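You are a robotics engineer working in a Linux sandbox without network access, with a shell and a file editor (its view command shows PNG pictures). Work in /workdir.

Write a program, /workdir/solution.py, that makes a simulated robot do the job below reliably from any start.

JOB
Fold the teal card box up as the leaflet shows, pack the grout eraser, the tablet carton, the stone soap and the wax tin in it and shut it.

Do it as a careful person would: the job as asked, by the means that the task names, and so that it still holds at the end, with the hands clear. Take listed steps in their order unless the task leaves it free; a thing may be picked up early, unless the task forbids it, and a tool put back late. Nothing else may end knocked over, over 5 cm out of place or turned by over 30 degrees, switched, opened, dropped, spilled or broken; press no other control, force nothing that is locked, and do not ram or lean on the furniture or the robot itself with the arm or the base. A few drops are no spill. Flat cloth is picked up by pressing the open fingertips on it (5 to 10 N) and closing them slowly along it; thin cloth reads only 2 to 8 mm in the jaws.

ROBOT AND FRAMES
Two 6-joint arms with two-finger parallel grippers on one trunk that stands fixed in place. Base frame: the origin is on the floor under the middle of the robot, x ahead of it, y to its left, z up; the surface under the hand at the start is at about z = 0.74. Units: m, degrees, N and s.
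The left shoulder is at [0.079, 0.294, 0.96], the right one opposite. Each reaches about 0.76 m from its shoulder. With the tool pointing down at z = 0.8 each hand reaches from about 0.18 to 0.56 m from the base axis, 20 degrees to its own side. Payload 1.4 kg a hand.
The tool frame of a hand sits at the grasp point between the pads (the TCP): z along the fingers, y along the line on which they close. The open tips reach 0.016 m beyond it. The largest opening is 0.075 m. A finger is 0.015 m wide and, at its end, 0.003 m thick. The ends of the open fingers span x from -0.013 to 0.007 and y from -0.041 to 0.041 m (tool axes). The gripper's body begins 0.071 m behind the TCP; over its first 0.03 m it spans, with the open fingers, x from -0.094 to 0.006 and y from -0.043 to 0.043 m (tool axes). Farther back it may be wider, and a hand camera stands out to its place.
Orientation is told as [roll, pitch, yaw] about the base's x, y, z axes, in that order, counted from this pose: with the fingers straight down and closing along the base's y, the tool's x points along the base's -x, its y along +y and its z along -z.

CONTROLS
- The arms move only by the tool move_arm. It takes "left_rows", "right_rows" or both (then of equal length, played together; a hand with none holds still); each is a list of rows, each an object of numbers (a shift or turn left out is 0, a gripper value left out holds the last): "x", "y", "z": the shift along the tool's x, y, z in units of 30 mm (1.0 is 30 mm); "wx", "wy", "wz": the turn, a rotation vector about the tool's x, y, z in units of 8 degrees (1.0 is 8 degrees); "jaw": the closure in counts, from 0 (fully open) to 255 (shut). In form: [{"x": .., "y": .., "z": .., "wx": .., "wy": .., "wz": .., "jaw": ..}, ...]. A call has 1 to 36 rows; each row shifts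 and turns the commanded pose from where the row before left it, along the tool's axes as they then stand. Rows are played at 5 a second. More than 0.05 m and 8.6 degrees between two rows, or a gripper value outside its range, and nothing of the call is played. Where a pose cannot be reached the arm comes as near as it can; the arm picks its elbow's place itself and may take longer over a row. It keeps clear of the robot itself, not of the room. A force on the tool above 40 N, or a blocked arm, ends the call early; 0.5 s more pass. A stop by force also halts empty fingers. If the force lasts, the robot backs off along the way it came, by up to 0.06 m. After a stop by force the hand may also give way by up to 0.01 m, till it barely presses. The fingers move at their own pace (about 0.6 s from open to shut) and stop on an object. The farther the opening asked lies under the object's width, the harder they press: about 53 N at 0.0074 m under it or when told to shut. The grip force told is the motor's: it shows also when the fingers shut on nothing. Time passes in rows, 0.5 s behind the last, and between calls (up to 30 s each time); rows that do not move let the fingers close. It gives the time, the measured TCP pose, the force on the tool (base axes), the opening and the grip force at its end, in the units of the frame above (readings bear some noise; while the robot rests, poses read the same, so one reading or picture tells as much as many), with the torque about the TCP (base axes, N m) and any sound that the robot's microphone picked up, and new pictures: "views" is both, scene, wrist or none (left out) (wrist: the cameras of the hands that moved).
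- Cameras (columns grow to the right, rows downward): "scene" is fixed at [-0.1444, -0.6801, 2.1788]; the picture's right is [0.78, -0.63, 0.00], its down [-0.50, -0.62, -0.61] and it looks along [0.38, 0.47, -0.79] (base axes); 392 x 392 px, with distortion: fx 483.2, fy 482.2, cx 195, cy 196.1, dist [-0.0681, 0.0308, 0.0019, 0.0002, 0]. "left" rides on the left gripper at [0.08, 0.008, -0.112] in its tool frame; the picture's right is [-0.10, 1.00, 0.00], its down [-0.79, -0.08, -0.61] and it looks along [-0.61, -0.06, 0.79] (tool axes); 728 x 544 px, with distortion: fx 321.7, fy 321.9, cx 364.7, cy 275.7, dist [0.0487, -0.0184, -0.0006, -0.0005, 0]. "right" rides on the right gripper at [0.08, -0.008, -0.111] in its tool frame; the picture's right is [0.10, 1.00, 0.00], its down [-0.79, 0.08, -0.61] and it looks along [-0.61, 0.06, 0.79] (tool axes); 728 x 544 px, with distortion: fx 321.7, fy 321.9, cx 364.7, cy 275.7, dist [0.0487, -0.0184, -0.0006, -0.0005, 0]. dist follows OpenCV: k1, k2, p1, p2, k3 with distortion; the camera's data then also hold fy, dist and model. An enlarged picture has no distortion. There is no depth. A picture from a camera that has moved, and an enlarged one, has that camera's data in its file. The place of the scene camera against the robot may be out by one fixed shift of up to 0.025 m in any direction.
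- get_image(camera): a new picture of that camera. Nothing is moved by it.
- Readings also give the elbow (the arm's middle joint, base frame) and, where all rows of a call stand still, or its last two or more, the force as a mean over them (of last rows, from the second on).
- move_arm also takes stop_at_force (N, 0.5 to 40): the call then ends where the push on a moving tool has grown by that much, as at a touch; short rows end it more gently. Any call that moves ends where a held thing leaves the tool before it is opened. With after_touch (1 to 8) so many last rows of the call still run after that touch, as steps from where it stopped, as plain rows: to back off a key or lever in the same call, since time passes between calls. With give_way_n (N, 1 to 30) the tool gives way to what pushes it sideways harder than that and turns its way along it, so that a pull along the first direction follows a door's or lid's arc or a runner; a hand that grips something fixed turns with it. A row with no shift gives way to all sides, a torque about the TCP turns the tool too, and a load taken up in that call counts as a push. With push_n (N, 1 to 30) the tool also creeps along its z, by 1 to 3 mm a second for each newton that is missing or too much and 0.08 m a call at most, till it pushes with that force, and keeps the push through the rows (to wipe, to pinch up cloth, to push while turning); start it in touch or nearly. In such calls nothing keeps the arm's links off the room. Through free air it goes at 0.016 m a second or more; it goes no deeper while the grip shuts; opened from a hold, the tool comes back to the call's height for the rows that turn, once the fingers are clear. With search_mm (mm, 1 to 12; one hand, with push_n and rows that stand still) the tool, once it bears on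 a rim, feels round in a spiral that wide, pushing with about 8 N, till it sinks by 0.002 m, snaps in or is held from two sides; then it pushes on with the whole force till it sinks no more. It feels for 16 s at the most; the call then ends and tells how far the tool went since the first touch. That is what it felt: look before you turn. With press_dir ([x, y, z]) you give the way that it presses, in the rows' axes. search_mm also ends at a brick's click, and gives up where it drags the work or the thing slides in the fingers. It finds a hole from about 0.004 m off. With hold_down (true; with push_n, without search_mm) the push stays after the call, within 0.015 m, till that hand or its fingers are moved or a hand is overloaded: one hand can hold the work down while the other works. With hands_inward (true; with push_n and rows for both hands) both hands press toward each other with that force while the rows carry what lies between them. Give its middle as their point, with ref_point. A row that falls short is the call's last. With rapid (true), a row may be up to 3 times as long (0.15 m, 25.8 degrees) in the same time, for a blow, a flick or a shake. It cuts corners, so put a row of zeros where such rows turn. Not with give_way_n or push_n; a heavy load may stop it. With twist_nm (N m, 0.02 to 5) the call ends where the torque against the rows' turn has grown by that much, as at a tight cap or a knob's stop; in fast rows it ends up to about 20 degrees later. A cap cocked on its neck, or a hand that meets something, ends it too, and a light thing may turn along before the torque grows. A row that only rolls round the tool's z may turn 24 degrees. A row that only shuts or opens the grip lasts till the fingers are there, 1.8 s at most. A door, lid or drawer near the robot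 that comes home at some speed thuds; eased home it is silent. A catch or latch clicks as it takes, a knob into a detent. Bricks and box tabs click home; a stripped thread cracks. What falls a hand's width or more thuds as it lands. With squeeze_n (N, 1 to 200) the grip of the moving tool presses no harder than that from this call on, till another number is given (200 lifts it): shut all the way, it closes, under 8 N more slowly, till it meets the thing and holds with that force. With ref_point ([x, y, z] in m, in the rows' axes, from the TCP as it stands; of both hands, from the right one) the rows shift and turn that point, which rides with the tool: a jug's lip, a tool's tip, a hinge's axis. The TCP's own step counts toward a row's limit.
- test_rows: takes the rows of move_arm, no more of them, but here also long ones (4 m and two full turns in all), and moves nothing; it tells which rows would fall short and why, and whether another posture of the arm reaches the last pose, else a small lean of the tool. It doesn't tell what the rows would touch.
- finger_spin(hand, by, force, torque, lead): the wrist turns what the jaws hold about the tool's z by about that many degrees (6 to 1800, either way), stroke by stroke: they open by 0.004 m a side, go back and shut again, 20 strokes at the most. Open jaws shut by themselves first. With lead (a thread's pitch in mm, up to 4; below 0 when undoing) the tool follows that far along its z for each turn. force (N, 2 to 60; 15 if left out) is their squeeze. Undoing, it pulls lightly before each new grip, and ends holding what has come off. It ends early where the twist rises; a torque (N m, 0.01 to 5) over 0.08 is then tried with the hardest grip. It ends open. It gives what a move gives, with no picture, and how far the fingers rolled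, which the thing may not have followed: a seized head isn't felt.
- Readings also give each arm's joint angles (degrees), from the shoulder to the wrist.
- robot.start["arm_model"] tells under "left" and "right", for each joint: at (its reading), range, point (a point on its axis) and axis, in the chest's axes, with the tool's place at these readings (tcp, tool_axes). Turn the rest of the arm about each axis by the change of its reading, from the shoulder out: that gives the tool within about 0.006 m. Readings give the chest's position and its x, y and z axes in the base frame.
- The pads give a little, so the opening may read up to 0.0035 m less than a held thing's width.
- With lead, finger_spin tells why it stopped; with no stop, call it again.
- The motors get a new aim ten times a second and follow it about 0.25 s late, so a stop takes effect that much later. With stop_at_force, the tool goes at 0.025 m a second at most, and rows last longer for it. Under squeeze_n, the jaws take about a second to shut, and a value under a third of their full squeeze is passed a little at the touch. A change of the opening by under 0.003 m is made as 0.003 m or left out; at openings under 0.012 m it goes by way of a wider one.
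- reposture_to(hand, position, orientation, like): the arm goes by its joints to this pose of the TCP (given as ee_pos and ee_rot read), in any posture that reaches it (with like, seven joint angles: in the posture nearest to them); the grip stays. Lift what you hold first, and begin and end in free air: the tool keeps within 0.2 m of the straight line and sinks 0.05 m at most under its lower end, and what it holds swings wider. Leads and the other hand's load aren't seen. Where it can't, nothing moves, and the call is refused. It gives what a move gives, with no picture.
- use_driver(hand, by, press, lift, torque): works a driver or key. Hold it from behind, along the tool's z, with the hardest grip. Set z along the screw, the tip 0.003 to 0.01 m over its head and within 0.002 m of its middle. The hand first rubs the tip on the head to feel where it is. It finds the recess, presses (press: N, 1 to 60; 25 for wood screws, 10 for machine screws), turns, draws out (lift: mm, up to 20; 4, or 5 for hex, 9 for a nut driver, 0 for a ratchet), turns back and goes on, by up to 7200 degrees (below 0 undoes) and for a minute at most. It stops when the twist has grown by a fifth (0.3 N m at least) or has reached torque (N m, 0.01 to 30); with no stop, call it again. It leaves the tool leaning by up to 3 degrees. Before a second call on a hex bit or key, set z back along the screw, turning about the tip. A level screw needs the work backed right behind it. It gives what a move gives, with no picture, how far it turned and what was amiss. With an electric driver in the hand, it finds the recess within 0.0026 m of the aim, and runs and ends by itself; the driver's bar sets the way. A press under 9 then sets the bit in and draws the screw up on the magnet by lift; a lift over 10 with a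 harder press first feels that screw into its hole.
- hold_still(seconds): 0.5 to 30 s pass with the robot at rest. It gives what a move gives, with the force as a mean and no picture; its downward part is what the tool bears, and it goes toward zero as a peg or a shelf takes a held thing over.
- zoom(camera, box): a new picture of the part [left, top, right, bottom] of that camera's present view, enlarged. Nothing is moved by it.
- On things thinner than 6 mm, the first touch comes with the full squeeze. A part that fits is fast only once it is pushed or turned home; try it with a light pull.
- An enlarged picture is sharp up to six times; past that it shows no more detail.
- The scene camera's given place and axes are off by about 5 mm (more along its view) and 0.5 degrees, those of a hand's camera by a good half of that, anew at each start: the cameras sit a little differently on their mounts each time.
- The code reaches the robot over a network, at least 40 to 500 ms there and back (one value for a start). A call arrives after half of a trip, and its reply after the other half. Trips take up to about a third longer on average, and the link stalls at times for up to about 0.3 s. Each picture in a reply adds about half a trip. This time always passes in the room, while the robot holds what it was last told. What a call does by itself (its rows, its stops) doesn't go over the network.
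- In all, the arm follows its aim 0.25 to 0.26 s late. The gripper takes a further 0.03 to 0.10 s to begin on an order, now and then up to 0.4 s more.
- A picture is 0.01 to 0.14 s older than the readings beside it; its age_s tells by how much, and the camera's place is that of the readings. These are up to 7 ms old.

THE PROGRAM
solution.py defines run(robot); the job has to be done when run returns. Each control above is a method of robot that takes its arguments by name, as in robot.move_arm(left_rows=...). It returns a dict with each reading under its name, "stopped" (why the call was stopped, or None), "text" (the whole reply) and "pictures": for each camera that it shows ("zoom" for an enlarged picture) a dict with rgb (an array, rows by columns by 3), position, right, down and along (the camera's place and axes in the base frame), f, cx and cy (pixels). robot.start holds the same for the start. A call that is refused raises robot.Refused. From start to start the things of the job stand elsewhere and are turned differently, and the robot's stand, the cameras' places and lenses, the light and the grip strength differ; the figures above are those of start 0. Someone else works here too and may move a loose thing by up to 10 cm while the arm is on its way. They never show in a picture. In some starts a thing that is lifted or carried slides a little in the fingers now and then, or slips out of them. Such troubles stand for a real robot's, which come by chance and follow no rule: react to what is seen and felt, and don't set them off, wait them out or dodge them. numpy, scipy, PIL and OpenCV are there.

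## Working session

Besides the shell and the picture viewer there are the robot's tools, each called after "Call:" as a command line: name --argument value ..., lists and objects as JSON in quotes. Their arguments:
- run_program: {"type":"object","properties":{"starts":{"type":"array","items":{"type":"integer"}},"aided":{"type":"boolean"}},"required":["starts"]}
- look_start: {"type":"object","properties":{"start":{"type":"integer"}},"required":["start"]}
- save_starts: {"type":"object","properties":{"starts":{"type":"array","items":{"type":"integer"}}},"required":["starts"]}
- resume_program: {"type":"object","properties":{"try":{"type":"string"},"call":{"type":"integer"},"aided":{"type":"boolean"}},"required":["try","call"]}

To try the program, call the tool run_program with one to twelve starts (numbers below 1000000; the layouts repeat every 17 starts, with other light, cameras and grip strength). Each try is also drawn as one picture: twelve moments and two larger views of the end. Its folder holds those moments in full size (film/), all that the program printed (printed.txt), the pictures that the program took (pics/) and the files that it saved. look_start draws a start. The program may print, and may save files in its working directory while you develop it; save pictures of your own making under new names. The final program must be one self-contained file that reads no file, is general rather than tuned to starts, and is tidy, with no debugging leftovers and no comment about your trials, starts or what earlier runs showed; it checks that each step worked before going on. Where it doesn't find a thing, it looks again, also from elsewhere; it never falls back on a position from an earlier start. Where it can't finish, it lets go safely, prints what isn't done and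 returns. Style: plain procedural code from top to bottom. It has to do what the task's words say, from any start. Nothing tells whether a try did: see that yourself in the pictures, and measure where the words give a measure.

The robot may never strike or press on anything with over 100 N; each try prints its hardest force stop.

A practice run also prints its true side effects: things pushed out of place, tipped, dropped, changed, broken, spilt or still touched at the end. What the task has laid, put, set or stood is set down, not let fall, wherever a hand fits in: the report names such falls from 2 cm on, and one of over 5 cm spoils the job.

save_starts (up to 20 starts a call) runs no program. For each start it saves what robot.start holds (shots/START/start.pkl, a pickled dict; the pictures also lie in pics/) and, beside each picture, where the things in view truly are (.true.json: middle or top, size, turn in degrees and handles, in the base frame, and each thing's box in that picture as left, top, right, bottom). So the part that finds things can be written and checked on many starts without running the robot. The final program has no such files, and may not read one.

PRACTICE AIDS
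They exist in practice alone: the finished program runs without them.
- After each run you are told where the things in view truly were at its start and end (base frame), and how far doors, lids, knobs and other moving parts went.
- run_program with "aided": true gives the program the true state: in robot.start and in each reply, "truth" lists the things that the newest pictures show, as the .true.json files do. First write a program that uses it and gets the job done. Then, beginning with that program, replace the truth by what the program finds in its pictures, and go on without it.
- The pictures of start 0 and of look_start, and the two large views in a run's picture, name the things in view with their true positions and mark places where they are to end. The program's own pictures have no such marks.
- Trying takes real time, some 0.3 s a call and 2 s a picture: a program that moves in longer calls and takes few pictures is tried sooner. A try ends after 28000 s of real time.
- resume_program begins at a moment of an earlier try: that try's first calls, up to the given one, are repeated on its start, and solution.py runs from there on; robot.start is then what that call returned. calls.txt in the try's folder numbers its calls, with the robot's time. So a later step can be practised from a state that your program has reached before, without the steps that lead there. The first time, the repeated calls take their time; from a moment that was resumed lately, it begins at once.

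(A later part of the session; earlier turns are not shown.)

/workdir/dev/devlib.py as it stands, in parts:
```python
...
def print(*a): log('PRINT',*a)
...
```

View /tmp/pre_montage_053.png

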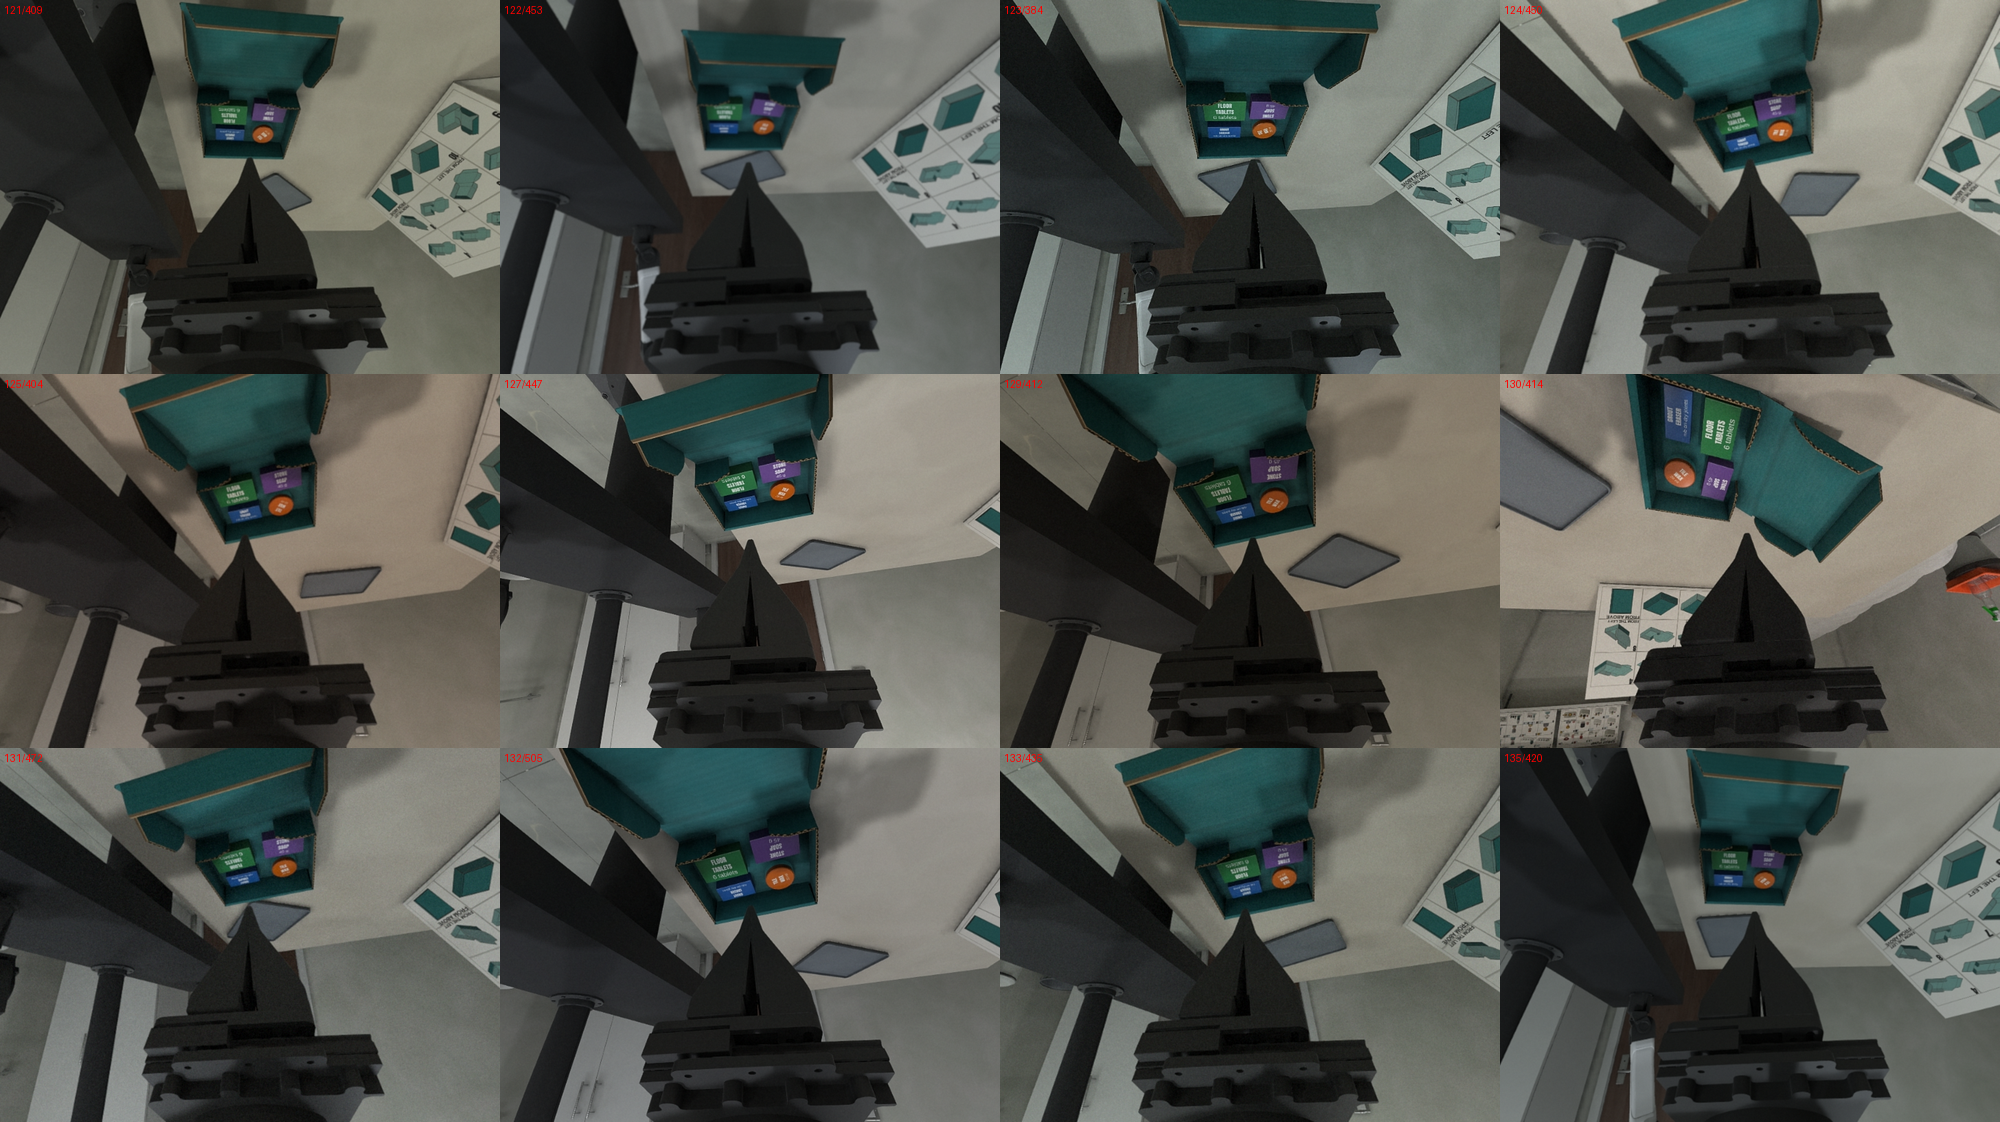

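View /tmp/post_montage_053.png

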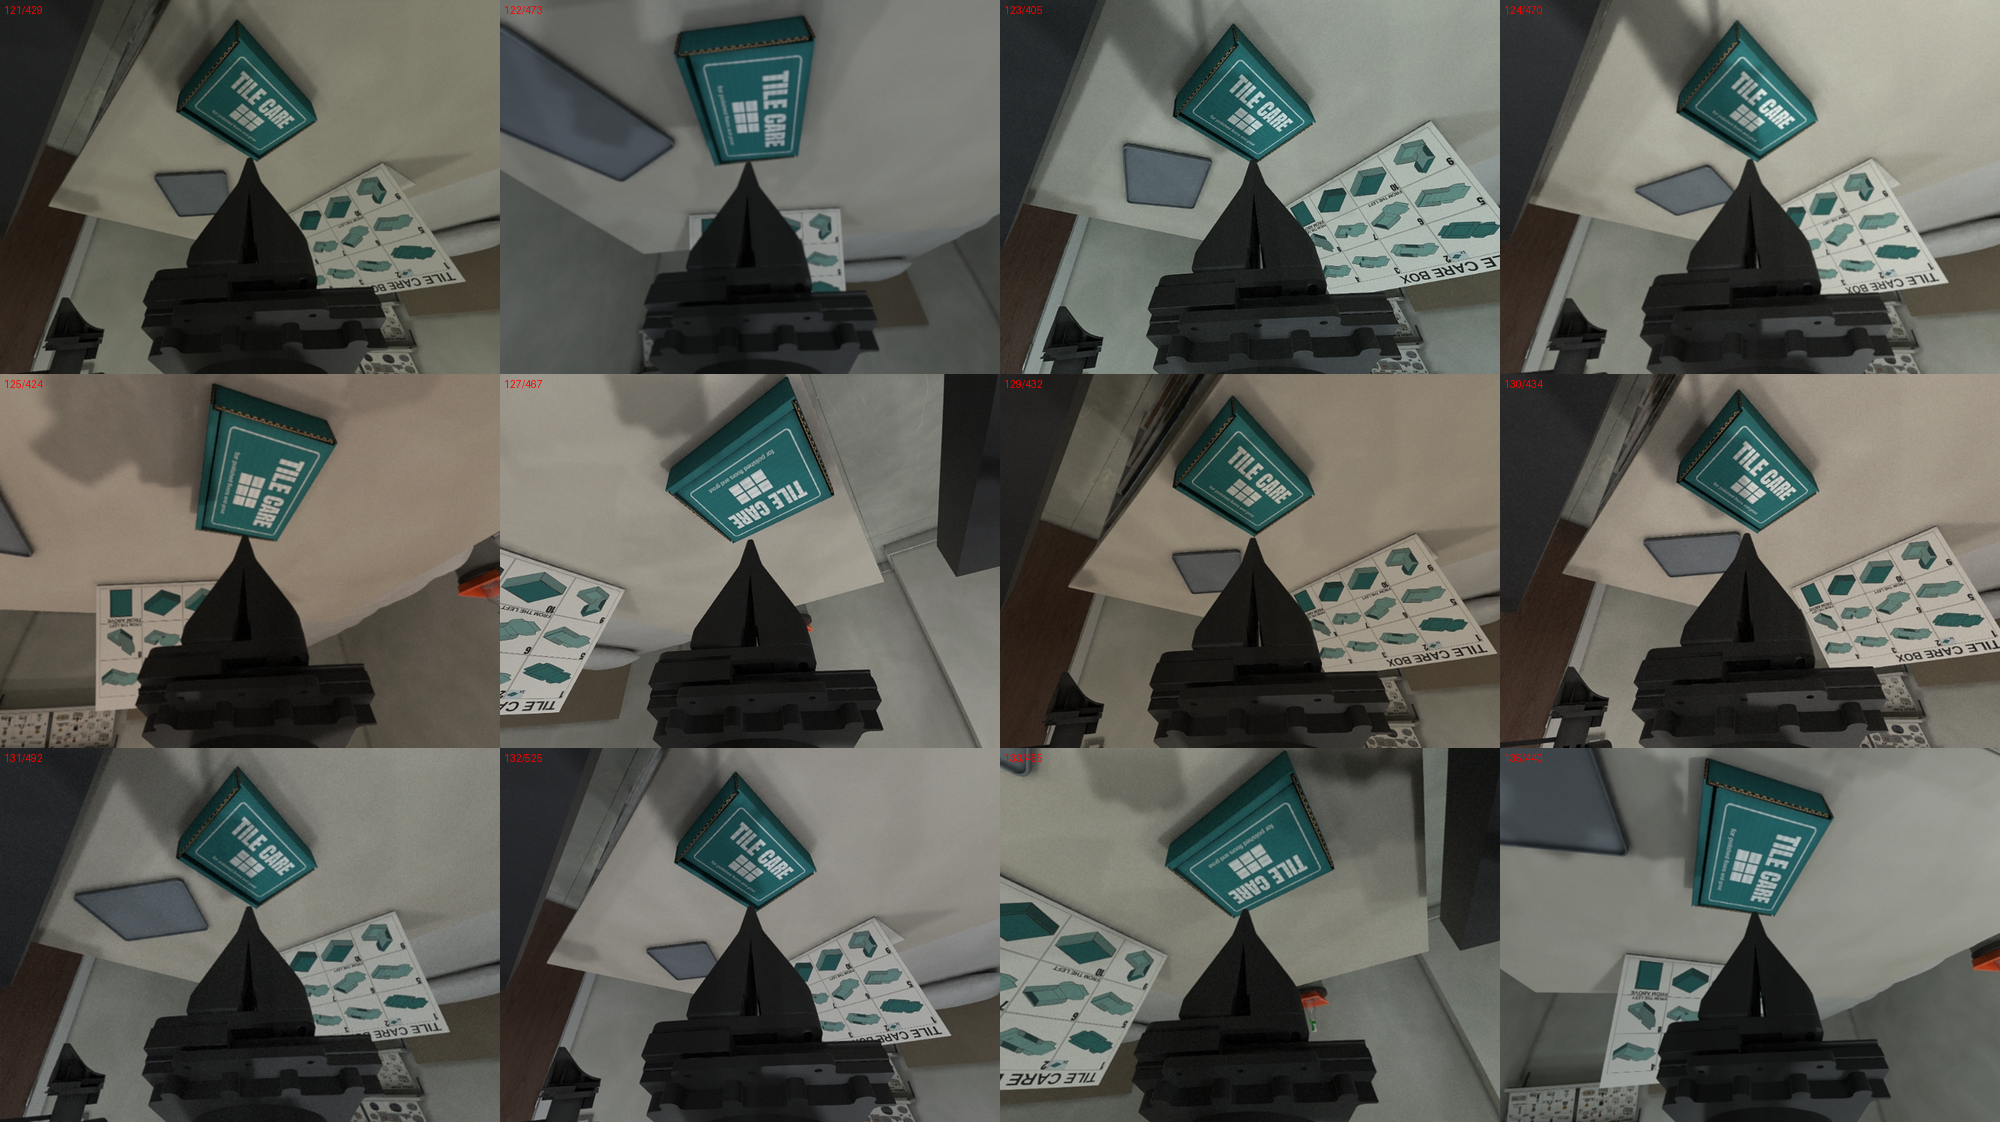

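```bash
cd /workdir; for d in runs/053_start*; do cmp solution.py $d/solution.py && echo -n "same "; done; echo; grep -nE "open\(|pickle|truth|imread|np\.load" solution.py; python3 -c "import ast;ast.parse(open('solution.py').read());print('parses')"
```

```text
same same same same same same same same same same same same 
parses
```

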